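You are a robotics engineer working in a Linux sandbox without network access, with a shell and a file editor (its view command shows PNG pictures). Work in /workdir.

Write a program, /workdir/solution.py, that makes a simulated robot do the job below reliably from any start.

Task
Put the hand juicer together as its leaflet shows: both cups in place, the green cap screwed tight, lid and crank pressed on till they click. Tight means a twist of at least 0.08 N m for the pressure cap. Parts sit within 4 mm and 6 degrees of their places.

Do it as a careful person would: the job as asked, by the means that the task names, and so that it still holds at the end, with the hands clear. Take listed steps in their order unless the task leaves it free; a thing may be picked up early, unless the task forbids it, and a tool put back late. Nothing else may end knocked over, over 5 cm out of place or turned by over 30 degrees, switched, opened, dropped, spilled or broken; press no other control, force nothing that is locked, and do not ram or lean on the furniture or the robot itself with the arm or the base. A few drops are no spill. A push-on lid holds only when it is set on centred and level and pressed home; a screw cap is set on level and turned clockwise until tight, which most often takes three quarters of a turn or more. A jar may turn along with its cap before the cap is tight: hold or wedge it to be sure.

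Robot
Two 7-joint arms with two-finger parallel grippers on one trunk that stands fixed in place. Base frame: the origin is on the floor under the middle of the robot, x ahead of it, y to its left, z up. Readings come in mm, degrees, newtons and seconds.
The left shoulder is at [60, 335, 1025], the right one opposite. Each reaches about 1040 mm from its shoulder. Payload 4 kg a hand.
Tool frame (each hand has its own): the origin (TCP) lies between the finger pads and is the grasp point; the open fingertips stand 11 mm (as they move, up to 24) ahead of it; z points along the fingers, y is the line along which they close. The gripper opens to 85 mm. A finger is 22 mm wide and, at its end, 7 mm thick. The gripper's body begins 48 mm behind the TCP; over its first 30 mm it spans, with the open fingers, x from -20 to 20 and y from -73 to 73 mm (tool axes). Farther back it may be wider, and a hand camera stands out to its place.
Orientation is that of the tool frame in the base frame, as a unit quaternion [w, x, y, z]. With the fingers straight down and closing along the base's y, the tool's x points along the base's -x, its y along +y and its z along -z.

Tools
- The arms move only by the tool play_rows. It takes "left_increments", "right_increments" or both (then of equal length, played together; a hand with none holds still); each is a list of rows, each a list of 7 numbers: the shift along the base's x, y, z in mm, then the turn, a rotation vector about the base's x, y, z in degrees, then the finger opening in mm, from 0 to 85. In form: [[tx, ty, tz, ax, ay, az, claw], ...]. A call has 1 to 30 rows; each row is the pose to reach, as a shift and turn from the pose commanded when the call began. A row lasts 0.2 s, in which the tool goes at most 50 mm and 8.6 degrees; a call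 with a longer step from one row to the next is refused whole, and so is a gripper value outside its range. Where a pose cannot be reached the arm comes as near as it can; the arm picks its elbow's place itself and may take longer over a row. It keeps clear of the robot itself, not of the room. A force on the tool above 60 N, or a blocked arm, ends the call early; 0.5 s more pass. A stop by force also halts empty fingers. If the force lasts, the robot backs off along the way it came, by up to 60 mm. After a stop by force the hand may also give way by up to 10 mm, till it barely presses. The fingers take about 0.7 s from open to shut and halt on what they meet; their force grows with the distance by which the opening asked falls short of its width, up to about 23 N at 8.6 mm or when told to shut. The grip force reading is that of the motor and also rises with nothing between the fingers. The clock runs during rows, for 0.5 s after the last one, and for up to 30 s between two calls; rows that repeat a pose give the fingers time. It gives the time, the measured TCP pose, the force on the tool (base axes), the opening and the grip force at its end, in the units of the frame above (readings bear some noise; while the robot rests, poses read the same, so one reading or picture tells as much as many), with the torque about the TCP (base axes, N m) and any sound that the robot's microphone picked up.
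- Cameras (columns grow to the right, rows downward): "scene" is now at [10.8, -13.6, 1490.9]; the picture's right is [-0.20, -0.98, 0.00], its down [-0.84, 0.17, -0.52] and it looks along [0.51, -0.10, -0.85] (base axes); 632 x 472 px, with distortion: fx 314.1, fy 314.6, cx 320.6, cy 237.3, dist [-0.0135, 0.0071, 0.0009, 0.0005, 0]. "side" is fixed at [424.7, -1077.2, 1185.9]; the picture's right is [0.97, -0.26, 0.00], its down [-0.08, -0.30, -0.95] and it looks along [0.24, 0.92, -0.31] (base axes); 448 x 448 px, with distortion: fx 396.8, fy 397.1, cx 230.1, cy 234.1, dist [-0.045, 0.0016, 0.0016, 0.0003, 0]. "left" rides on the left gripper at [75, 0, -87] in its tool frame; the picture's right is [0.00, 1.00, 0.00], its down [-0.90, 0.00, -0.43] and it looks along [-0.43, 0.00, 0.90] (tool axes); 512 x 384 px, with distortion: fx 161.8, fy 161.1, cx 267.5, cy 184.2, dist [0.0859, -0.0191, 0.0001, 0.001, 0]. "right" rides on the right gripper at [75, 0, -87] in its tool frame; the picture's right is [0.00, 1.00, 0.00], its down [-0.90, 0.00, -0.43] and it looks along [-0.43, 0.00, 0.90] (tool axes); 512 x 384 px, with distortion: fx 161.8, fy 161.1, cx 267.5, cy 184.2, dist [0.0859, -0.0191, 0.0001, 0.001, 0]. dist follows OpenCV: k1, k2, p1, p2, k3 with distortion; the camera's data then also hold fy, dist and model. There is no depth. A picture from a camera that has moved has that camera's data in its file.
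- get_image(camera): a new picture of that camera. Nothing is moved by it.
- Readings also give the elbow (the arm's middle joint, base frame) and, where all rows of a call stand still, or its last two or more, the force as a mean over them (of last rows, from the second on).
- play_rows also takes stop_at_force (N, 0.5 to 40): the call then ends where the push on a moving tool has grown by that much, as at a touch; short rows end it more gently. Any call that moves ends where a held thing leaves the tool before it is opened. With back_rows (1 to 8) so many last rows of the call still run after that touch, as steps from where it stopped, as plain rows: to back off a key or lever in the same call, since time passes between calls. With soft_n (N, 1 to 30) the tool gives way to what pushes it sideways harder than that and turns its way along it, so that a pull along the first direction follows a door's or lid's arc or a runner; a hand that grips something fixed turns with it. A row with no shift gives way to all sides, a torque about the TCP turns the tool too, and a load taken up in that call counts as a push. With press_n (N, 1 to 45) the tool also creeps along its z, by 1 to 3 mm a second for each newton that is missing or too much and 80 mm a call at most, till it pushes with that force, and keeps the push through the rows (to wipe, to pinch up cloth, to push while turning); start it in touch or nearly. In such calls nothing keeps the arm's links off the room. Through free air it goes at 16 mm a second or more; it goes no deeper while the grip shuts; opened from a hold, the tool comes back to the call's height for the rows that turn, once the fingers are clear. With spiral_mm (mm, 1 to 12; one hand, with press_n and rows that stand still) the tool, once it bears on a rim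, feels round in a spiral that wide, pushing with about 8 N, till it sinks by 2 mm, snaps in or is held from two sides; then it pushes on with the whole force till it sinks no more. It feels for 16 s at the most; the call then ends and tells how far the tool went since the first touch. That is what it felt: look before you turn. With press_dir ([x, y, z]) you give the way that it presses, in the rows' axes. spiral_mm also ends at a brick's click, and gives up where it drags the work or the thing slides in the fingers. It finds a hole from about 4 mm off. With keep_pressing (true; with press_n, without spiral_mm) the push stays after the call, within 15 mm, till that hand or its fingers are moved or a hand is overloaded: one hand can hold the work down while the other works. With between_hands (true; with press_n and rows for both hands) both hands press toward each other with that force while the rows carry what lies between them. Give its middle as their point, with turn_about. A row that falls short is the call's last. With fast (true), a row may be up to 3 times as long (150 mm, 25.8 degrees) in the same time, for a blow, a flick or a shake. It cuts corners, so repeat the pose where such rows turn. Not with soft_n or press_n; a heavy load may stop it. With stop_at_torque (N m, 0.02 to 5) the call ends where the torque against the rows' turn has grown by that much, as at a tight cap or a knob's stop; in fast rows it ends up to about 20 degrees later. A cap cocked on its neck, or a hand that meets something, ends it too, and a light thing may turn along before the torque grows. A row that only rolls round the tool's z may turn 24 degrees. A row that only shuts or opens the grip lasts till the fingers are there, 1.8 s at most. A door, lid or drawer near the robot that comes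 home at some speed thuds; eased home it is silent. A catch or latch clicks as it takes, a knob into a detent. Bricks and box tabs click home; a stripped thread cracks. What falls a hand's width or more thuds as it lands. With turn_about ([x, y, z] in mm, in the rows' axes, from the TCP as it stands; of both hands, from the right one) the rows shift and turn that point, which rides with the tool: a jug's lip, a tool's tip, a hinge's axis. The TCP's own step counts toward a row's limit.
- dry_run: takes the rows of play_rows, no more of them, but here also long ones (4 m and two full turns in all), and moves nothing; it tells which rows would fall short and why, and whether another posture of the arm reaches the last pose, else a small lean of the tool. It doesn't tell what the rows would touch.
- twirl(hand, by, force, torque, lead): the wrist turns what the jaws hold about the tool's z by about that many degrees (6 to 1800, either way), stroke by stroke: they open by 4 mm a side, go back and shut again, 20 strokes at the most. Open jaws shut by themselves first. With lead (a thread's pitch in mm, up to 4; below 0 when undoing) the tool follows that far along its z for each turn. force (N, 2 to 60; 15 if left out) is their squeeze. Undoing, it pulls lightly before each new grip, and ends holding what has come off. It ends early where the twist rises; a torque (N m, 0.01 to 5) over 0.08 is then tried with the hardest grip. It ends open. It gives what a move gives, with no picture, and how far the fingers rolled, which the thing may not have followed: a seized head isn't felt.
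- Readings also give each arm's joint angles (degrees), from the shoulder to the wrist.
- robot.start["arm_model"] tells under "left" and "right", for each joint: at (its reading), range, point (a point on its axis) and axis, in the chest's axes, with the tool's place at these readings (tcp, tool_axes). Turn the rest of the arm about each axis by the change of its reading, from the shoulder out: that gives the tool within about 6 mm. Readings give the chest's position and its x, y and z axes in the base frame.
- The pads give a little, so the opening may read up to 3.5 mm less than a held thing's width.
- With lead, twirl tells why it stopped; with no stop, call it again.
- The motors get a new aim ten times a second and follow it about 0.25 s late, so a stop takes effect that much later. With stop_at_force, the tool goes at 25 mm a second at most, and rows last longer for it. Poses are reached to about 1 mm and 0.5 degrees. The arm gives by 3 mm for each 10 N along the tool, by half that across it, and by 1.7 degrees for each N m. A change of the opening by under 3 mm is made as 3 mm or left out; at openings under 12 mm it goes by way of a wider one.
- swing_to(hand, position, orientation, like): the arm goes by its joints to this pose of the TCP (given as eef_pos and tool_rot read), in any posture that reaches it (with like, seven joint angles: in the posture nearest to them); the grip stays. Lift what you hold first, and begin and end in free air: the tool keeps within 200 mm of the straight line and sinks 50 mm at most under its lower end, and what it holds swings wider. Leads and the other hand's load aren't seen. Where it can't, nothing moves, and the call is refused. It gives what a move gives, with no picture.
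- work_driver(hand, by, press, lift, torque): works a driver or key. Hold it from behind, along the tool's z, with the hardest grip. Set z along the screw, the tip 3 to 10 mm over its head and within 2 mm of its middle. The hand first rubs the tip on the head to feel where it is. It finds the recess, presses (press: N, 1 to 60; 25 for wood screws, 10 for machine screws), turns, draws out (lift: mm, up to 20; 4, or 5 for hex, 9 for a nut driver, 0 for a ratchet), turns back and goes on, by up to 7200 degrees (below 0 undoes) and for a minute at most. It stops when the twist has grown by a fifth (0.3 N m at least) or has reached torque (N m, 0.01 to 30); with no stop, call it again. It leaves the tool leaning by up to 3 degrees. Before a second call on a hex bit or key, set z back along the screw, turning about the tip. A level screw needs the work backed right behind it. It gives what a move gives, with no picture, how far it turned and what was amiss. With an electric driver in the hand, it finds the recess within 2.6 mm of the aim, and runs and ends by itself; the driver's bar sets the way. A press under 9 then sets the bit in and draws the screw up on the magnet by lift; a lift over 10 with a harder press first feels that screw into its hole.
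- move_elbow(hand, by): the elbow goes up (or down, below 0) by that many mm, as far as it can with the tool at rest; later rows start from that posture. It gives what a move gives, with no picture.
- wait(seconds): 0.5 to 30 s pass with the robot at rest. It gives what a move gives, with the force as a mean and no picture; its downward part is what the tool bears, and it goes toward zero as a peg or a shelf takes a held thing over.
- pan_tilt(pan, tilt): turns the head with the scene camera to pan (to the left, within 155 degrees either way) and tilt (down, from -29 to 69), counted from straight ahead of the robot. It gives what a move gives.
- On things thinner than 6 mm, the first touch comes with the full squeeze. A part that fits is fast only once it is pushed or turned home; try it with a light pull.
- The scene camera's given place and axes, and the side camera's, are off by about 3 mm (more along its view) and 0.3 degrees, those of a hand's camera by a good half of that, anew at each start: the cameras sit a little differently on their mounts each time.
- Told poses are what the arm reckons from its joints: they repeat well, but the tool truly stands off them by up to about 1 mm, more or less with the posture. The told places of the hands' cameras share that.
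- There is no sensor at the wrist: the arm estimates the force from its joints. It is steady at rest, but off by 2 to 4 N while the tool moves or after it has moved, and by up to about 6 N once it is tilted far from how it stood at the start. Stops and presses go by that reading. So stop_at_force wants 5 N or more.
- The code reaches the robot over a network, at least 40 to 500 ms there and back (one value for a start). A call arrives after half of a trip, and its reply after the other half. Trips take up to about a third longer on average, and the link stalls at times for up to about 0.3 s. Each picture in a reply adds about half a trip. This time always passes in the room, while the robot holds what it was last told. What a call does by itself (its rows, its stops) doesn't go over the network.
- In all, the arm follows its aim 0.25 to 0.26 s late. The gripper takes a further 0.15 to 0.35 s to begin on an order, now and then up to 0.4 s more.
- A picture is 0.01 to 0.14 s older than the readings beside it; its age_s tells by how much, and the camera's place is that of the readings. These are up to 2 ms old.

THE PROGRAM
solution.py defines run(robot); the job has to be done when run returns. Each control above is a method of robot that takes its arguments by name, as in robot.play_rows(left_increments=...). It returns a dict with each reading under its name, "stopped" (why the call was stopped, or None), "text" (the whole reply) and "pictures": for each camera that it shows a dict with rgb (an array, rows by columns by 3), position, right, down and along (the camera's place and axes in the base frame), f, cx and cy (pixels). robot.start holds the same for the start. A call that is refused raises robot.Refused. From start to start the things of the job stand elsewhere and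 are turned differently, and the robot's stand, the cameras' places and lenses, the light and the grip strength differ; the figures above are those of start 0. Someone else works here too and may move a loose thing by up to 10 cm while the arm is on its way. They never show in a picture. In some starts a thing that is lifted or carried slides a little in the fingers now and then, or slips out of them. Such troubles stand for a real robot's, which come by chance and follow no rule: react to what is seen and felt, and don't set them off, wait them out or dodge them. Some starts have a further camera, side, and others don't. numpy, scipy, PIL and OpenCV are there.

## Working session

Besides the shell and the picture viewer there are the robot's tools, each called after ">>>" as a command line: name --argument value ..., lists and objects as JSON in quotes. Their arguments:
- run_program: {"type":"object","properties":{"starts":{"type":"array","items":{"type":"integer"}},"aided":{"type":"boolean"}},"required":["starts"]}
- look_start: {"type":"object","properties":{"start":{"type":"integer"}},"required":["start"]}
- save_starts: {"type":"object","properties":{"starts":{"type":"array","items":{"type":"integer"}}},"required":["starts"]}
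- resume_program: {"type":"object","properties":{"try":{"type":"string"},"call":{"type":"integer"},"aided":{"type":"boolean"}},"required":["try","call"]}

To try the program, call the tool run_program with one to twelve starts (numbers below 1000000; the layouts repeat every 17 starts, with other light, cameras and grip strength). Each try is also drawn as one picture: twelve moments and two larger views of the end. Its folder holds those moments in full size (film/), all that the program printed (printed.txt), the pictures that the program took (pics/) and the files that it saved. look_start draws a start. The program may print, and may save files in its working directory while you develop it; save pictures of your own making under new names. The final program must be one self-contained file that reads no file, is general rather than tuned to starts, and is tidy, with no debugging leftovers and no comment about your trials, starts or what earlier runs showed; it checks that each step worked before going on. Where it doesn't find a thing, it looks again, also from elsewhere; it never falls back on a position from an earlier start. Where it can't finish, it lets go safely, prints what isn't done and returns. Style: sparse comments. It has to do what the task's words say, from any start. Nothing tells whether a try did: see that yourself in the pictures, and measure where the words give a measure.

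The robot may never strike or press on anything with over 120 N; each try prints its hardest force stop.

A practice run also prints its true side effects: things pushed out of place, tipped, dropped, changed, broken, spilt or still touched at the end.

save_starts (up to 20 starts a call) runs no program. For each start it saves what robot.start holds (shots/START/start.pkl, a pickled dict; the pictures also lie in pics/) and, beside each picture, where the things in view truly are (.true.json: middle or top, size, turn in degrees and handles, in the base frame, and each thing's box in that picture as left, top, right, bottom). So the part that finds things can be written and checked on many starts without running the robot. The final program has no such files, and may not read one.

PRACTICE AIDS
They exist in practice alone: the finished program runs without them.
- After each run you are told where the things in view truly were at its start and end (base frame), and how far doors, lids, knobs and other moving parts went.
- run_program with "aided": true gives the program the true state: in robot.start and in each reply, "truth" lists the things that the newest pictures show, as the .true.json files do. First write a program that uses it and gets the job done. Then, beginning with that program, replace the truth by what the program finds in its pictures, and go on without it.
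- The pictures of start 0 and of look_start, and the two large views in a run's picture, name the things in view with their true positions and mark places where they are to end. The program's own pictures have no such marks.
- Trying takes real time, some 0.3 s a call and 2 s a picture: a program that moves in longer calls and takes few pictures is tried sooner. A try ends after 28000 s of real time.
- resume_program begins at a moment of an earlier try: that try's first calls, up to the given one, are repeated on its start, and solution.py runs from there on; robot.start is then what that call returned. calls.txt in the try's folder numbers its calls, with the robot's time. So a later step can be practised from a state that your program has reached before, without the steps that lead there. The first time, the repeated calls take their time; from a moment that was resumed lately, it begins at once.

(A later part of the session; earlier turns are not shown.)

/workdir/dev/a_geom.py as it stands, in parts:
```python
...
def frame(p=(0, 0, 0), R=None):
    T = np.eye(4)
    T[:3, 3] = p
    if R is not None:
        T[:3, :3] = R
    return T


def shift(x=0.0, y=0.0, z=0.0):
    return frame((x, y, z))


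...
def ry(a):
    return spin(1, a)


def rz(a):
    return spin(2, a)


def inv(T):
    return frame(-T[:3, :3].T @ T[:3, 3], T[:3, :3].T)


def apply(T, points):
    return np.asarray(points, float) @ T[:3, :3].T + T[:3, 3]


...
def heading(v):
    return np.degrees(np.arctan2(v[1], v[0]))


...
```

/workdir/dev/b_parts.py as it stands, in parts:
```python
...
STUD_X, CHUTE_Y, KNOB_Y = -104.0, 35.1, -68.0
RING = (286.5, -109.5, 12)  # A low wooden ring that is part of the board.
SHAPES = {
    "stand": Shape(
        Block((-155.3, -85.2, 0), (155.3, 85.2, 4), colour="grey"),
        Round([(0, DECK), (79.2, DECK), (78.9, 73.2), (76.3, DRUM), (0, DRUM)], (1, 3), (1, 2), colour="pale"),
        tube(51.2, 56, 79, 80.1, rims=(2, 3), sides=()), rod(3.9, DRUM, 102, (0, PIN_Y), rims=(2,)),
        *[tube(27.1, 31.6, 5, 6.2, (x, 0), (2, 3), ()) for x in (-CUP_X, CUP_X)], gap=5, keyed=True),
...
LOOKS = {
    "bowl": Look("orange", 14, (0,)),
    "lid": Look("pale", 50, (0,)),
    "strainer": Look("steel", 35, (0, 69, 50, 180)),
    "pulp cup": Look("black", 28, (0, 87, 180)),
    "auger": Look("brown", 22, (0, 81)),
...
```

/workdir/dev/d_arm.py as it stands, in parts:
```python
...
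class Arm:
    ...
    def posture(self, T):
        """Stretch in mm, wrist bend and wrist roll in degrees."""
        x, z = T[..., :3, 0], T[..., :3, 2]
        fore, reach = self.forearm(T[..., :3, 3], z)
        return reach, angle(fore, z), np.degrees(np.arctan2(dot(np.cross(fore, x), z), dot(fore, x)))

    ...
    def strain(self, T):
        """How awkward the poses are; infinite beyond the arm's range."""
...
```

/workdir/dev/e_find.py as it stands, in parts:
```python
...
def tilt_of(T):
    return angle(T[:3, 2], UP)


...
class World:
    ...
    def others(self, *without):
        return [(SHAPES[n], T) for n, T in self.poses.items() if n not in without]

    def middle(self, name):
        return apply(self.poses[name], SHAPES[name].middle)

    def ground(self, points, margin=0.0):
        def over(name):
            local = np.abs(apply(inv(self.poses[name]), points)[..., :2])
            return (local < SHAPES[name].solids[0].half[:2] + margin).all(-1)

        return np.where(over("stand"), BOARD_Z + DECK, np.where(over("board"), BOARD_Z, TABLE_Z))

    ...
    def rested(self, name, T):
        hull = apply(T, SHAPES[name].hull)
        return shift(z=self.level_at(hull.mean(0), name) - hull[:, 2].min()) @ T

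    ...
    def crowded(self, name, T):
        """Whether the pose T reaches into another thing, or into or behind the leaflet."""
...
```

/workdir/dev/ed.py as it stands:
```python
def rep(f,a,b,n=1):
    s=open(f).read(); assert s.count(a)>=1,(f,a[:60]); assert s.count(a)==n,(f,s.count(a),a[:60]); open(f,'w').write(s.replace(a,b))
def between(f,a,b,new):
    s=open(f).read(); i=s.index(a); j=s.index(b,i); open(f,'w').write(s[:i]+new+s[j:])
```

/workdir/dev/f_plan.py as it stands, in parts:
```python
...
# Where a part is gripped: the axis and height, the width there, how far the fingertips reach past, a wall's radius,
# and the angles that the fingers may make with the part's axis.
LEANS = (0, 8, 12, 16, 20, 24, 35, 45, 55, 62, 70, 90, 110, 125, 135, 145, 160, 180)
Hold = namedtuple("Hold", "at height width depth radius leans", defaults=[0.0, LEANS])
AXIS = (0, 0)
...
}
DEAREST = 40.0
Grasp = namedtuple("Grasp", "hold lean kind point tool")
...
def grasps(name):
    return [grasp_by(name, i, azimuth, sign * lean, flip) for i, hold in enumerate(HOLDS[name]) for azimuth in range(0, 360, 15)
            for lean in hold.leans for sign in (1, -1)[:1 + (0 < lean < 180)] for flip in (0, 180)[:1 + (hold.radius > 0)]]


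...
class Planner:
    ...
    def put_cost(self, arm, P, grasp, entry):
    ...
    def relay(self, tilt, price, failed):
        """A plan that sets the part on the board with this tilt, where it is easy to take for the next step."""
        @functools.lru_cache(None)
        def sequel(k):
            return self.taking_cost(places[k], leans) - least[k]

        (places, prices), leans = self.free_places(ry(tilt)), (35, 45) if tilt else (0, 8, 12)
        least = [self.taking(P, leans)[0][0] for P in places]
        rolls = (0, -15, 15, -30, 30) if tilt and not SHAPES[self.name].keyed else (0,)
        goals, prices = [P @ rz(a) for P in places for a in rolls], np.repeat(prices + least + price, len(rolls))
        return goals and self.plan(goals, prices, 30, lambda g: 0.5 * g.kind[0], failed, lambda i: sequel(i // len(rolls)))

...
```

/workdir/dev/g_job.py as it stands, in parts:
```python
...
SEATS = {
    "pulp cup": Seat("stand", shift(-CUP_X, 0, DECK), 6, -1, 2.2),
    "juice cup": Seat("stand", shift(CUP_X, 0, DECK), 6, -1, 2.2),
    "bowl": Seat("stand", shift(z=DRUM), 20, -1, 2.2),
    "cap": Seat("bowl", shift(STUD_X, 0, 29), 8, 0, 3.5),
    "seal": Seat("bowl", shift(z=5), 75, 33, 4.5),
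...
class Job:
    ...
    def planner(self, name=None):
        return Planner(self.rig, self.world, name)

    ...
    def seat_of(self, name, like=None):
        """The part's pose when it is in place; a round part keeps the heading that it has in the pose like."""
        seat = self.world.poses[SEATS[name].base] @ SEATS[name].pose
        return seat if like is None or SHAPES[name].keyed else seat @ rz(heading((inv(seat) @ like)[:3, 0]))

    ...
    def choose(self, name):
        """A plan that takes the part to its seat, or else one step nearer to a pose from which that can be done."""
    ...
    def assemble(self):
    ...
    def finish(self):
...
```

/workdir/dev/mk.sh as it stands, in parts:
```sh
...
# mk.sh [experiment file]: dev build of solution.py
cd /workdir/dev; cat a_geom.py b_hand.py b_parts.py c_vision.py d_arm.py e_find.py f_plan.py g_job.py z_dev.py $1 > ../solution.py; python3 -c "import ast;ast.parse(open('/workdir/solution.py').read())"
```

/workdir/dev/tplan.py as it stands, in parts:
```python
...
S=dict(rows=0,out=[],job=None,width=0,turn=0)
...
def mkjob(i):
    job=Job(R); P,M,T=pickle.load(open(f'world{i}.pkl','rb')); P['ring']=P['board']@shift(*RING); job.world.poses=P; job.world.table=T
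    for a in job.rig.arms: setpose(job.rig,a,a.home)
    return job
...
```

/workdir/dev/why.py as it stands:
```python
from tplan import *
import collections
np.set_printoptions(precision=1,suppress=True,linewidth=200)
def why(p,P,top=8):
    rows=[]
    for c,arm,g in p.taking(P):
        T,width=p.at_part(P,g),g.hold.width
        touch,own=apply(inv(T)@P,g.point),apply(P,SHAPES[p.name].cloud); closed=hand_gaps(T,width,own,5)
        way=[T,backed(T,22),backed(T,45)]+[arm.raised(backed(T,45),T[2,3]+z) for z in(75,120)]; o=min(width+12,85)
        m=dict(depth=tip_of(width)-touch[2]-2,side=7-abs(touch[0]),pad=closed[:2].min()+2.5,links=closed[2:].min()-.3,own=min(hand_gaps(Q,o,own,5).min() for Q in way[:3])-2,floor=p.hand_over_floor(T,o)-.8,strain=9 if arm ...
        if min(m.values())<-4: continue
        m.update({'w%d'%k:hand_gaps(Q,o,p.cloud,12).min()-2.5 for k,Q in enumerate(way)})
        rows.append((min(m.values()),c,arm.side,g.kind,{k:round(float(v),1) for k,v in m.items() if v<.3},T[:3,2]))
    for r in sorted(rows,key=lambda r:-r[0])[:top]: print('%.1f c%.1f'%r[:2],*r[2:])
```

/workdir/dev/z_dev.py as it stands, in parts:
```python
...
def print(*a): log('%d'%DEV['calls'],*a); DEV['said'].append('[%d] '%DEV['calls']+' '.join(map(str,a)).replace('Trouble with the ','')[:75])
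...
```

View /workdir/pics/s.png

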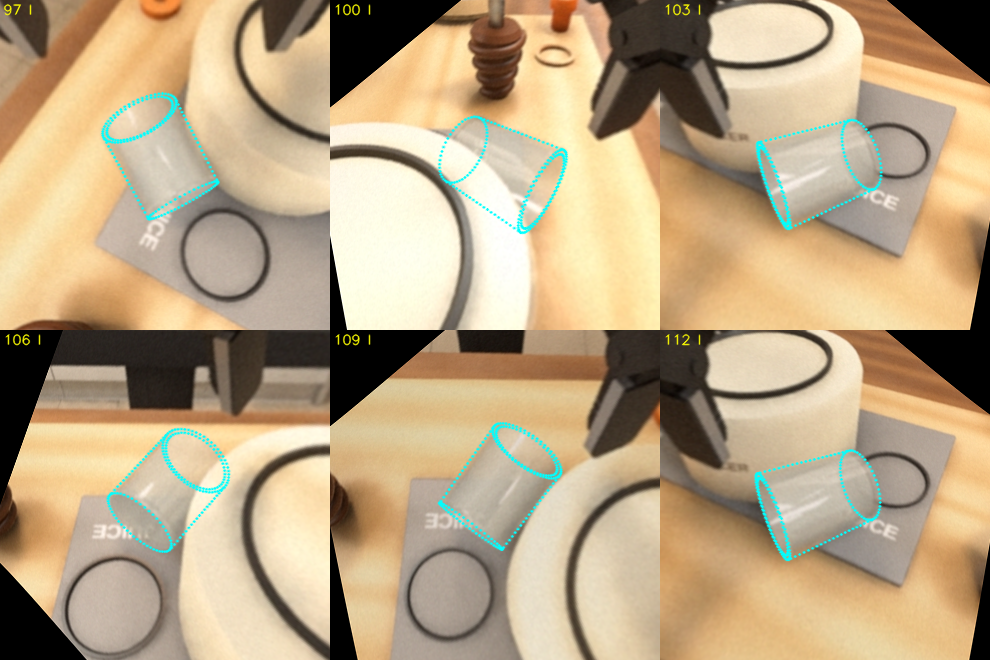

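```bash
cd /workdir/dev; cat > t.py <<'E'
from ed import *
rep('f_plan.py','''# and the angles that the fingers may make with the part's axis.''','''# the angles that the fingers may make with the part's axis, and a price for holds that are less sure.''')
between('f_plan.py','Hold = namedtuple','DEAREST = ','''Hold = namedtuple("Hold", "at height width depth radius leans price", defaults=[0.0, LEANS, 0.0])
AXIS = (0, 0)
CUP_HOLDS = [Hold(AXIS, 48, 56.5, 12), Hold(AXIS, 34, 55, 8, price=0.5), Hold(AXIS, 59, 4, 6, 26.7, (35, 45, 55), 12)]
HOLDS = {
    "pulp cup": CUP_HOLDS,
    "juice cup": CUP_HOLDS,
    "bowl": [Hold(AXIS, 62, 10, 12), Hold(AXIS, 64, 4, 9, 55.5, price=0.5)],
    "cap": [Hold(AXIS, 11, 29, 4), Hold(AXIS, 14, 29, 2.5, price=0.5)],
    "seal": [Hold(AXIS, 6.5, 39, 4.5)],
    "strainer": [Hold(AXIS, 67, 4.5, 4, 43.5), Hold(AXIS, -6, 47.7, 9, leans=LEANS[9:], price=0.5),
                 Hold(AXIS, 80.5, 4.5, 8, 43.5, (62, 66, 68), 1)],
    "auger": [Hold(AXIS, 122, 13.8, 12), Hold(AXIS, 85, 13.8, 4, price=0.5)],
    "lid": [Hold((0, CHUTE_Y), 45, 32.5, 9)],
    "pusher": [Hold(AXIS, 34, 33.6, 4)],
    "crank": [Hold(AXIS, 13, 26, 8), Hold((0, KNOB_Y), 33, 22.5, 7, price=0.5)],
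}
''')
rep('f_plan.py','lambda g: 0.5 * g.kind[0]','lambda g: g.hold.price')
E
python3 t.py; cat > tsyn.py <<'E'
from tplan import *
import tplan
def synth(seed):
    rng=np.random.default_rng(seed); Ws=[pickle.load(open(f'world{i}.pkl','rb')) for i in range(17)]
    job=mkjob(int(rng.integers(17))); w=job.world; P=w.poses
    for k in LOOKS: P.pop(k,None)
    x,y,a=rng.uniform(490,690),rng.uniform(-115,115),rng.uniform(-95,-85)
    P['stand']=shift(x,y,752)@rz(a); P['board']=shift(x-20,y,740)@rz(a); P['ring']=P['board']@shift(*RING)
    if rng.random()<.1: P['stand']=shift(rng.uniform(-60,100),rng.uniform(-40,40))@P['stand']@rz(180)
    if 'leaflet' in P: P['leaflet'][0,3]=max(P['leaflet'][0,3],x+215)
    desc=''
    for k in LOOKS:
        for _ in range(500):
            Q=Ws[rng.integers(17)][0]; src=k if rng.random()<.8 or k in('bowl','lid') else list(LOOKS)[rng.integers(2,10)]
            m=apply(P['board']@inv(Q['board']),apply(Q[src],SHAPES[src].middle))+np.r_[rng.uniform(-25,25,2),0]
            t=tilt_of(Q[k]); tilt=0 if t<45 else LOOKS[k].tilts[1]*(rng.choice([1,-1]) if k=='crank' else 1)
            if k in('auger','pusher') and rng.random()<.12: tilt=LOOKS[k].tilts[1]
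            T=w.rested(k,frame(m)@rz(rng.uniform(0,360))@ry(tilt)@frame(-SHAPES[k].middle)); H=apply(T,SHAPES[k].hull)
            if (w.ground(H,2)>H[:,2]+1).any() or not 300<m[0]<835: continue
            cloud=np.vstack([apply(U,s.cloud) for s,U in w.others('board','ring')])
            if cKDTree(cloud[:,:2]).query(apply(T,SHAPES[k].cloud)[:,:2])[0].min()>22 and not w.crowded(k,T): break
        else: return None,''
        P[k]=T
    return job,'stand %.0f %.0f %.0f'%(*P['stand'][:2,3],heading(P['stand'][:3,0]))
def one(seed):
    S.update(rows=0,out=[]); job,d=synth(seed); t=time.time()
    if not job: return '%d none'%seed
    P0=dict(job.world.poses)
    try: job.assemble()
    except Trouble as e:
        k=[n for n in SEATS if n not in job.done][0]; S['out'].append('STOP %s at %s tilt %.0f'%(k,job.world.middle(k).round(),tilt_of(job.world.poses[k])))
    job.finish(); o=[]
    for x in S['out']:
        if (not x[3:4]==':' or float(x.split()[-1])>14) and not x.startswith('press') and x not in o: o.append(x)
    return '%d %s: %s | %.0fs'%(seed,d,', '.join(o),time.time()-t)
if __name__=='__main__':
    from multiprocessing import Pool
    a=[int(a) for a in sys.argv[1:]]
    for r in Pool(2).imap(one,range(a[0],-a[1]) if len(a)==2 and a[1]<0 else a): print(r[:400],flush=True)
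E
timeout 570 python3 tsyn.py 0 -36
```

```text
0 stand 544 -106 -95:  | 33s
1 stand 680 -82 -86:  | 19s
2 stand 550 72 -94:  | 20s
3 stand 547 68 91:  | 21s
4 stand 592 110 -94:  | 20s
5 stand 653 -4 88:  | 20s
6 stand 559 -30 -91:  | 21s
7 stand 669 63 -93: STOP lid at [ 675. -228.  779.] tilt 0 | 24s
8 stand 687 -42 -87: near164 right ['<genexpr>', 'peer', 'travel', 'go'], STOP lid at [ 722. -329.  779.] tilt 0 | 27s
9 stand 547 24 -87:  | 18s
10 stand 532 76 -94:  | 32s
11 stand 590 23 -95:  | 20s
12 stand 679 -71 -93: Trouble with the cap: neither hand can get there., STOP cap at [685.  32. 870.] tilt 0 | 7s
13 stand 752 81 88: Trouble with the cap: neither hand can get there., STOP cap at [748. -23. 870.] tilt 0 | 10s
14 stand 562 47 -86:  | 29s
15 stand 653 -36 -95:  | 21s
16 stand 576 -93 -92:  | 18s
17 stand 522 13 -91:  | 31s
18 stand 633 -50 -94:  | 17s
19 stand 675 -52 -94: no view no clear wa | 27s
20 stand 582 -87 -90: near161 left ['<genexpr>', 'peer', 'travel', 'go'] | 23s
21 stand 611 48 -94:  | 24s
22 stand 530 -95 -88:  | 16s
23 stand 618 -85 -94:  | 15s
24 stand 571 17 -90:  | 18s
25 stand 461 -26 89:  | 18s
26 stand 537 -99 -88:  | 17s
27 stand 553 -87 -92:  | 19s
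28 stand 660 91 85:  | 30s
29 stand 591 4 -92: Trouble with the cap: there is no way to take it., STOP cap at [767. 155. 754.] tilt 90 | 20s
30 stand 576 -94 -89:  | 17s
31 stand 504 40 -90:  | 17s
32 stand 604 -28 -92:  | 21s
33 stand 604 94 -92: near165 right ['<genexpr>', 'peer', 'travel', 'go'], near165 right ['insert', 'park', 'travel', 'go'] | 25s
34 stand 664 -59 -88:  | 25s
35 stand 522 96 94:  | 16s
```

```bash
cd /workdir/dev; cat > t.py <<'E'
from tsyn import *
from why import why
for seed in (7,8):
    S.update(rows=0,out=[]); job,d=synth(seed)
    for k in SEATS:
        if k=='lid': break
        job.world.poses[k]=job.seat_of(k); job.done.append(k)
    p=job.planner('lid'); goal=job.seat_of('lid'); print(d,job.world.middle('lid').round())
    R=[]
    for g in grasps('lid'):
        if abs(g.lean)<=45:
            for arm in job.rig.arms:
                c=p.put_cost(arm,goal,g,106)+arm.strain(goal@g.tool)
                T=shift(z=106)@goal@g.tool
                R.append((round(float(c),1),arm.side,g.kind,T[:3,2].round(2).tolist(),np.round(arm.posture(T)).tolist()))
    for r in sorted(R)[:5]: print(r)
    print(job.choose('lid')[0][:2], job.choose('lid')[1])
S.update(rows=0,out=[]); job,d=synth(29)
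for k in list(SEATS)[:3]: job.world.poses[k]=job.seat_of(k)
print(job.world.poses['cap'].round(2))
why(job.planner('cap'),job.world.poses['cap'])
job,d=synth(29);why(job.planner('cap'),job.world.poses['cap'])
E
python3 t.py
```

```text
stand 669 63 -93 [ 632. -180.  779.]
(0.1, 'left', (0, 20, 0), [0.34, -0.02, -0.94], [683.0, 78.0, -33.0])
(0.3, 'left', (0, 16, 0), [0.28, -0.01, -0.96], [704.0, 86.0, -29.0])
(0.6, 'left', (0, 24, 0), [0.41, -0.02, -0.91], [662.0, 71.0, -37.0])
(1.7, 'left', (0, -20, 0), [0.34, -0.02, -0.94], [683.0, 78.0, 147.0])
(1.8, 'left', (0, -24, 0), [0.41, -0.02, -0.91], [662.0, 71.0, 143.0])
(np.float64(2.1753417569777387), <__main__.Arm object at 0x7fa7d0268a50>) False
stand 687 -42 -87 [ 765. -415.  779.]
(0.5, 'right', (0, 20, 0), [0.34, 0.02, -0.94], [708.0, 84.0, 30.0])
(0.6, 'right', (0, 24, 0), [0.41, 0.02, -0.91], [688.0, 75.0, 35.0])
(2.0, 'right', (0, -24, 0), [0.41, 0.02, -0.91], [688.0, 75.0, -145.0])
(2.1, 'right', (0, 35, 0), [0.57, 0.03, -0.82], [630.0, 58.0, 48.0])
(2.3, 'left', (0, 35, 0), [0.57, 0.03, -0.82], [679.0, 69.0, -56.0])
(np.float64(2.4690204981648742), <__main__.Arm object at 0x7fa7bc341220>) False
[[ -0.    1.   -0.1 767.4]
 [ -0.   -0.1  -1.  163.6]
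 [ -1.    0.    0.  754.1]
 [  0.    0.    0.    1. ]]
-2.6 c0.8 right (0, -90, 0) {'depth': -2.3, 'pad': -0.7, 'own': 0.0, 'floor': -2.6} [ 0.7 -0.1 -0.7]
-3.1 c0.7 right (1, -90, 0) {'depth': -3.1, 'pad': 0.1, 'floor': -2.6} [ 0.7 -0.1 -0.7]
-3.3 c1.2 left (0, -125, 0) {'depth': -3.3, 'pad': -0.4, 'floor': -1.3} [ 0.4 -0.6 -0.7]
-3.3 c2.0 left (0, 125, 0) {'depth': -3.3, 'pad': -0.4, 'floor': -1.3} [ 0.4 -0.6 -0.7]
-3.4 c0.4 left (0, -135, 0) {'depth': -3.4, 'pad': -1.1, 'own': 0.0, 'floor': -1.5} [ 0.3 -0.7 -0.6]
-29.3 c0.5 left (0, 45, 0) {'depth': -3.4, 'pad': -0.8, 'own': -0.1, 'floor': -1.5, 'w0': -29.3, 'w1': -28.6, 'w2': -27.7, 'w3': -6.0} [ 0.4  0.7 -0.6]
-2.6 c0.8 right (0, -90, 0) {'depth': -2.3, 'pad': -0.7, 'own': 0.0, 'floor': -2.6} [ 0.7 -0.1 -0.7]
-3.1 c0.7 right (1, -90, 0) {'depth': -3.1, 'pad': 0.1, 'floor': -2.6} [ 0.7 -0.1 -0.7]
-3.3 c2.0 left (0, 125, 0) {'depth': -3.3, 'pad': -0.4, 'floor': -1.3} [ 0.4 -0.6 -0.7]
-12.2 c1.2 left (0, -125, 0) {'depth': -3.3, 'pad': -0.4, 'floor': -1.3, 'w0': -12.2, 'w1': -3.9, 'w2': -10.2} [ 0.4 -0.6 -0.7]
-16.8 c0.5 left (0, 45, 0) {'depth': -3.4, 'pad': -0.8, 'own': -0.1, 'floor': -1.5, 'w0': -16.8, 'w1': -15.9, 'w2': -15.1} [ 0.4  0.7 -0.6]
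-29.2 c0.4 left (0, -135, 0) {'depth': -3.4, 'pad': -1.1, 'own': 0.0, 'floor': -1.5, 'w0': -29.2, 'w1': -15.0, 'w2': -13.1} [ 0.3 -0.7 -0.6]
```

```bash
cd /workdir; ls dev; wc -l dev/[a-g]_*.py dev/z_dev.py; cat dev/mk.sh
```

```text
a_geom.py
anom.py
b_hand.py
b_parts.py
c_vision.py
calib.pkl
d_arm.py
dimfit.py
dims.py
e1.py
e2.py
e3.py
e4.py
e_find.py
ed.py
f_plan.old
f_plan.py
fing.py
fitdims.py
fitdims2.py
g_job.old
g_job.py
lib0.py
load.py
mk.sh
ov.py
rl.py
stats.py
stats2.py
t.py
t_hand.py
tfind.py
tplan.py
tr.py
tshow.py
tsyn.py
view.py
why.py
world0.pkl
world1.pkl
world10.pkl
world11.pkl
world12.pkl
world13.pkl
world14.pkl
world15.pkl
world16.pkl
world17.pkl
world18.pkl
world19.pkl
world2.pkl
world3.pkl
world4.pkl
world5.pkl
world6.pkl
world7.pkl
world8.pkl
world9.pkl
x1.py
x2.py
x3.py
x4.py
x5.py
x6.py
x7.py
x8.py
x9.py
z_dev.py
   266 dev/a_geom.py
    55 dev/b_hand.py
    63 dev/b_parts.py
   267 dev/c_vision.py
   185 dev/d_arm.py
   279 dev/e_find.py
   284 dev/f_plan.py
   588 dev/g_job.py
    69 dev/z_dev.py
  2056 total
#!/bin/bash
# mk.sh [experiment file]: dev build of solution.py
cd /workdir/dev; cat a_geom.py b_hand.py b_parts.py c_vision.py d_arm.py e_find.py f_plan.py g_job.py z_dev.py $1 > ../solution.py; python3 -c "import ast;ast.parse(open('/workdir/solution.py').read())"
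```

```bash
cd /workdir/dev; cat f_plan.py
```

```text
# ---------------------------------------------------------------- planning

# Where a part is gripped: the axis and height, the width there, how far the fingertips reach past, a wall's radius,
# the angles that the fingers may make with the part's axis, and a price for holds that are less sure.
LEANS = (0, 8, 12, 16, 20, 24, 35, 45, 55, 62, 70, 90, 110, 125, 135, 145, 160, 180)
Hold = namedtuple("Hold", "at height width depth radius leans price", defaults=[0.0, LEANS, 0.0])
AXIS = (0, 0)
CUP_HOLDS = [Hold(AXIS, 48, 56.5, 12), Hold(AXIS, 34, 55, 8, price=0.5), Hold(AXIS, 59, 4, 6, 26.7, (35, 45, 55), 12)]
HOLDS = {
    "pulp cup": CUP_HOLDS,
    "juice cup": CUP_HOLDS,
    "bowl": [Hold(AXIS, 62, 10, 12), Hold(AXIS, 64, 4, 9, 55.5, price=0.5)],
    "cap": [Hold(AXIS, 11, 29, 4), Hold(AXIS, 14, 29, 2.5, price=0.5)],
    "seal": [Hold(AXIS, 6.5, 39, 4.5)],
    "strainer": [Hold(AXIS, 67, 4.5, 4, 43.5), Hold(AXIS, -6, 47.7, 9, leans=LEANS[9:], price=0.5),
                 Hold(AXIS, 80.5, 4.5, 8, 43.5, (62, 66, 68), 1)],
    "auger": [Hold(AXIS, 122, 13.8, 12), Hold(AXIS, 85, 13.8, 4, price=0.5)],
    "lid": [Hold((0, CHUTE_Y), 45, 32.5, 9)],
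    "pusher": [Hold(AXIS, 34, 33.6, 4)],
    "crank": [Hold(AXIS, 13, 26, 8), Hold((0, KNOB_Y), 33, 22.5, 7, price=0.5)],
}
DEAREST = 40.0
Grasp = namedtuple("Grasp", "hold lean kind point tool")
Plan = namedtuple("Plan", "cost arm grasp opening goal")


def grasp_by(name, index, azimuth, lean, flip):
    hold = HOLDS[name][index]
    point = shift(*hold.at, hold.height) @ rz(azimuth) @ shift(y=hold.radius)
    tool = point @ DOWN @ rz(flip) @ ry(lean) @ shift(z=hold.depth - tip_of(hold.width))
    return Grasp(hold, lean, (index, lean, flip), point[:3, 3], tool)


@functools.lru_cache(None)
def grasps(name):
    return [grasp_by(name, i, azimuth, sign * lean, flip) for i, hold in enumerate(HOLDS[name]) for azimuth in range(0, 360, 15)
            for lean in hold.leans for sign in (1, -1)[:1 + (0 < lean < 180)] for flip in (0, 180)[:1 + (hold.radius > 0)]]


def backed(T, distance):
    return T @ shift(z=-distance)


def overdraft(margin):
    """The price of going below a margin, which is done by 2 mm at most and only for want of another way."""
    return 0.0 if margin >= 0 else 5 - 6 * margin if margin > -2 else np.inf


def shortfall(gap, least, ample):
    return 3 * np.clip((ample - gap) / (ample - least), 0, 1) ** 2 + overdraft(gap - least)


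def slant(tools):
    tilt = angle(tools[..., :3, 2], -UP)
    return np.where(tilt < 73, (np.maximum(tilt - 45, 0) / 13) ** 2, np.inf)


def touching(point, R, opening):
    """The tool's pose, turned by R, in which the lowest part of its fingertips is at the point."""
    tips = apply(R, [(x, s * (opening / 2 + y), tip_of(opening)) for x in (-10, 10) for y in (0, 7) for s in (-1, 1)])
    return frame(point - tips[tips[:, 2] < tips[:, 2].min() + 0.3].mean(0)) @ R


class Planner:
    """Chooses grasps, places, viewpoints and routes among the things of the world, less the one being handled."""

    def __init__(self, rig, world, name=None):
        self.rig, self.world, self.name = rig, world, name
        self.cloud = np.vstack([apply(T, shape.cloud) for shape, T in world.others(name, "board")])

    def floor_gap(self, points):
        return (points[:, 2] - self.world.ground(points, 4)).min()

    def hand_over_floor(self, T, opening):
        pieces = hand_pieces(opening)
        return min(self.floor_gap(apply(T, np.vstack(pieces[:2]))), self.floor_gap(apply(T, np.vstack(pieces[2:]))) - 4)

    def load_gap(self, P, cloud):
        shape = SHAPES[self.name]
        near = apply(inv(P), cloud[norm(cloud - apply(P, shape.middle)) < shape.radius + 25])
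        return shape.distance(near).min(initial=30)

    def room(self, arm, T, opening, load=None):
        """The least gap round a hand at T, and round the part that it holds at the pose load in its own frame."""
        cloud = np.vstack([self.cloud, apply(arm.other.pose, hand_cloud())])
        gaps = [hand_gaps(T, opening, cloud).min(), self.hand_over_floor(T, opening), (arm.distance(T) - 152) / 2]
        if load is not None:
            gaps += [self.load_gap(T @ load, cloud), self.floor_gap(apply(T @ load, SHAPES[self.name].hull))]
        return min(gaps)

    def foot(self, arm, T, opening, load):
        """Where the way up from T turns vertical: at T, or farther back along the fingers if that is clearer."""
        def clearance(back):
            poses = [backed(T, d) for d in range(25, back + 1, 25)]
            poses += [arm.raised(backed(T, back), backed(T, back)[2, 3] + z) for z in (25, 50, 80, 120)]
            folded = max(330 - arm.posture(backed(T, back))[0], 0)
            return min([10] + [self.room(arm, P, opening, load) for P in poses]) - back / 50 - folded / 10

        return backed(T, max((0, 50, 100), key=clearance))

    def route(self, arm, B, opening, load=None):
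        """Poses that lead up, across and down to B, as low as is safe. The fingers take the opening after the way up."""
        A, end = self.foot(arm, arm.pose, arm.read("opening"), load), self.foot(arm, B, opening, load)
        best = 0.0, None
        for rise in range(0, 400, 25):
            top = min(A[2, 3], end[2, 3]) + rise
            a, b = arm.raised(A, top), arm.raised(end, top)
            across, gap = arm.sweep(a, b), self.room(arm, a, max(opening, arm.read("opening")), load)
            if rise and arm.posture(np.array(across))[1].max() > 113 and best[0] > 5:
                break
            for T in across[::2] + across[1::2]:
                gap = min(gap, self.room(arm, T, opening, load))
                if gap <= best[0]:
                    break
            else:
                up, down = ([E] + [arm.raised(E, z) for z in np.arange(E[2, 3] + 30, top, 30)] for E in (A, end))
                best = gap + 1, (up + [a], across, down[::-1] + [B])
                if gap > 18:
                    break
        if best[0] < 5:
            raise Trouble("there is no clear way for the %s hand" % arm.side)
        return best[1]

    def viewpoints(self, arms, target, size, distance, slopes, earlier=(), avoid=None):
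        """Arms and tool poses for a good look at the target from a new side, the best first."""
        upward = np.clip(30 - np.degrees(np.arctan(size / distance)), 0, 14)
        sights = np.array([frame(target) @ rz(a) @ ry(180 - s) @ shift(z=-distance) for a in range(0, 360, 30) for s in slopes])
        aims = np.array([rz(roll) @ inv(frame(LENS) @ ry(-upward) @ rx(side)) for roll in range(0, 360, 30) for side in (-25, 0, 25)])
        ways, poses = sights[:, :3, 2], sights[:, None] @ aims
        probes = target + 0.5 * min(size, 30) * vec((1, 0, 1), (-1, 0, 1), (0, 1, 1), (0, -1, 1))
        others = [(shape, T) for shape, T in self.world.others("board") if norm(apply(T, shape.middle) - target) > 1]
        sight = 2.5 * np.maximum(ways[:, 0], 0) + [4 * covered(probes, S[:3, 3], others).mean() for S in sights]
        for eye in earlier:
            sight += np.maximum(60 - angle(ways, target - eye), 0) / 8
        costs = np.array([sight[:, None] + arm.strain(poses) + angle(poses[..., :3, 2], -UP) / 30
                          + norm(poses[..., :3, 3] - arm.pose[:3, 3]) / 400
                          + np.abs(arm.posture(poses)[2] - arm.posture(arm.pose)[2]) / 150 for arm in arms])
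        for index in np.argsort(costs, None)[:min(400, np.isfinite(costs).sum())]:
            k, i, j = np.unravel_index(index, costs.shape)
            arm, T = arms[k], poses[i, j]
            line = target - ways[i] * np.arange(25, distance, 8)[:, None]
            if (arm.sign * (T - arm.other.pose)[1, 3] > -30 and hand_gaps(arm.other.pose, arm.other.read("opening"), line).min() > 8
                    and self.room(arm, T, 85) > 20 and (avoid is None or hand_gaps(T, 85, avoid).min() > 20)):
                yield arm, T

    def at_part(self, P, grasp):
        """The tool's pose for this grasp of the part at P, lifted as need be to keep the fingers off the floor."""
        T = P @ grasp.tool
        return shift(z=max(0, 1.5 - self.hand_over_floor(T, grasp.hold.width))) @ T

    def pick_cost(self, arm, P, grasp, limit):
        """What it costs to take the part at P this way, if less than the limit, and the opening to come with."""
        T, width = self.at_part(P, grasp), grasp.hold.width
        touch, own = apply(inv(T) @ P, grasp.point), apply(P, SHAPES[self.name].cloud)
        closed = hand_gaps(T, width, own, 5)
        margins = tip_of(width) - touch[2] - 2, 7 - abs(touch[0]), closed[:2].min() + 2.5, closed[2:].min() - 0.3
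        base = sum(map(overdraft, margins)) + norm(T[:3, 3] - (P @ grasp.tool)[:3, 3]) / 4
        way_in = [T, backed(T, 22), backed(T, 45)] + [arm.raised(backed(T, 45), T[2, 3] + z) for z in (75, 120)]
        best = np.inf, None
        for spare, price in ((22, 0), (12, 1)):
            opening, cost = min(width + spare, 85), base + price
            if cost < limit:
                cost += shortfall(min(hand_gaps(Q, opening, own, 5).min() for Q in way_in[:3]), 2, 4.5)
                cost += shortfall(self.hand_over_floor(T, opening), 0.8, 1.2) + 0.3 * arm.strain(way_in[2])
            for Q in way_in:
                if cost < limit:
                    cost += shortfall(hand_gaps(Q, opening, self.cloud, 12).min(), 2.5, 10) / 2
            if cost < limit:
                best = limit, _ = cost, opening
        return best

    def taking(self, P, leans=None):
        """The arms and grasps for the part at P, each with its awkwardness, the least first."""
        usable = [g for g in grasps(self.name) if not leans or abs(g.lean) in leans and g.kind[0] == 0]
        tools = P @ np.array([g.tool for g in usable])
        options = [(cost, arm, g) for arm in self.rig.arms for cost, g in zip(arm.strain(tools) + slant(tools), usable) if cost < np.inf]
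        return sorted(options, key=lambda o: o[0]) or [(np.inf, None, None)]

    def taking_cost(self, P, leans=None):
        best = DEAREST
        for cost, arm, grasp in self.taking(P, leans):
            if cost >= best or best < 1:
                break
            best = min(best, cost + self.pick_cost(arm, P, grasp, best - cost)[0])
        return best

    def put_cost(self, arm, P, grasp, entry):
        T, width = self.at_part(P, grasp), grasp.hold.width
        cost = 2 * shortfall(-norm(T[:3, 3] - (P @ grasp.tool)[:3, 3]), -5.5 if self.name == "seal" else -3.5, 0) + slant(T)
        cost += arm.strain(shift(z=entry) @ T) + 0.3 * arm.strain(backed(T, 45))
        for Q, spare in ((T, 10), (T, 0), (backed(T, 22), 10), (backed(T, 45), 10), (shift(z=entry / 2) @ T, 0), (shift(z=entry) @ T, 0)):
            if cost < np.inf:
                cost += shortfall(hand_gaps(Q, width + spare, self.cloud, 12).min(), 1.2, 8) / 3
        return cost

    def plan(self, goals, prices, entry, price_of, failed=(), sequel=lambda i: 0):
        """The cheapest way to bring the part to one of the goal poses, by a grasp for which price_of is finite.

        sequel gives the further price of a goal, which takes long to reckon.
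        """
        P, goals, options = self.world.poses[self.name], np.array(goals), []
        usable = [g for g in grasps(self.name) if price_of(g) < np.inf]
        tools = P @ np.array([g.tool for g in usable])
        for arm in self.rig.arms:
            costs = arm.strain(tools) + slant(tools)
            for T in (T for tried, T in failed if tried is arm):
                costs += 3.0 * ((norm(tools[:, :3, 3] - T[:3, 3]) < 25) & (angle(tools[:, :3, 0], T[:3, 0]) < 40))
            options += [(c + price_of(g), arm, g) for c, g in zip(costs, usable) if c < np.inf]
        best, put = Plan(DEAREST, None, None, None, None), {}
        for cost, arm, grasp in sorted(options, key=lambda o: o[0]):
            strains = arm.strain(goals @ grasp.tool) + prices
            if cost + (strains + slant(goals @ grasp.tool)).min() >= best.cost:
                continue
            more, opening = self.pick_cost(arm, P, grasp, best.cost - cost - strains.min())
            for i in np.argsort(strains)[:60]:
                total = cost + more + strains[i]
                if total >= best.cost:
                    break
                key = arm, grasp.kind, (goals[i] @ grasp.tool).round(1).tobytes()
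                if key not in put:
                    put[key] = self.put_cost(arm, goals[i], grasp, entry)
                total += put[key]
                if total < best.cost and total + sequel(i) < best.cost:
                    best = Plan(total + sequel(i), arm, grasp, opening, goals[i])
        return best if best.arm else None

    def free_places(self, R):
        """Poses on open parts of the board for the part turned by R and then to any heading, with their prices."""
        shape, stand = SHAPES[self.name], self.world.poses["stand"][:3, 3]
        size = norm((apply(R, shape.hull - shape.middle))[:, :2]).max()
        grid = np.mgrid[-390:391:20, -140:141:20, 12:13].reshape(3, -1).T
        grid = apply(self.world.poses["board"], grid[(np.abs(grid[:, :2]) + size < (405, 160)).all(1)])
        gaps = cKDTree(self.cloud[:, :2]).query(grid[:, :2])[0] - size
        prices = (np.maximum(70 - gaps, 0) / 25 + np.abs(grid[:, 0] - 470) / 200 + np.abs(grid[:, 1] - stand[1]) / 300
                  + norm(grid - self.world.middle(self.name)) / 400)
        chosen = []
        for i in np.argsort(prices):
            if gaps[i] > 10 and len(chosen) < 10 and all(norm(grid[i] - grid[j]) > 50 for j in chosen):
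                chosen.append(i)
        goals = [self.world.rested(self.name, frame(grid[i]) @ rz(a) @ R @ frame(-shape.middle)) for i in chosen for a in range(0, 360, 30)]
        return goals, np.repeat(prices[chosen], 12)

    def relay(self, tilt, price, failed):
        """A plan that sets the part on the board with this tilt, where it is easy to take for the next step."""
        @functools.lru_cache(None)
        def sequel(k):
            return self.taking_cost(places[k], leans) - least[k]

        (places, prices), leans = self.free_places(ry(tilt)), (35, 45) if tilt else (0, 8, 12)
        least = [self.taking(P, leans)[0][0] for P in places]
        rolls = (0, -15, 15, -30, 30) if tilt and not SHAPES[self.name].keyed else (0,)
        goals, prices = [P @ rz(a) for P in places for a in rolls], np.repeat(prices + least + price, len(rolls))
        return goals and self.plan(goals, prices, 30, lambda g: g.hold.price, failed, lambda i: sequel(i // len(rolls)))

    def regrasp(self, failed):
        """A plan that stands the part upright on the board, or else lays it so that this can be done next."""
        plans = []
        for tilt, price in [(0, 0)] + [(t, 6) for t in LOOKS[self.name].tilts if 60 < abs(t) < 120]:
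            if not any(plan.cost < price for plan in plans):
                plans += filter(None, [self.relay(tilt, price, failed)])
        return min(plans, key=lambda plan: plan.cost, default=None)

    def place_for(self, load, tilt):
        """A free place at which the held part can be set down with this tilt, if there is one."""
        goals, prices = self.free_places(ry(tilt))
        grasp, arm = load.plan.grasp, load.arm
        costs = [price + arm.strain(P @ grasp.tool) + self.put_cost(arm, P, grasp, 30) for P, price in zip(goals, prices)]
        return goals[np.argmin(costs)] if min(costs, default=np.inf) < np.inf else None

    def handiest(self, choices, opening, rise):
        """Of several (price, poses) for an empty hand that comes from rise above, the arm and poses that suit best."""
        ranked = [(price + arm.strain(np.array(poses + [shift(z=rise) @ poses[0]])).max(), arm, poses)
                  for price, poses in choices for arm in self.rig.arms]
        best = np.inf, None, None
        for cost, arm, poses in sorted(ranked, key=lambda r: r[0]):
            if cost < best[0]:
                way = poses + [shift(z=z) @ poses[0] for z in np.arange(15, rise, 15)]
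                cost += shortfall(min(hand_gaps(T, opening, self.cloud, 12).min() for T in way), 1, 6)
                best = min(best, (cost, arm, poses), key=lambda r: r[0])
        if not best[1]:
            raise Trouble("neither hand can get there")
        return best[1:]
```

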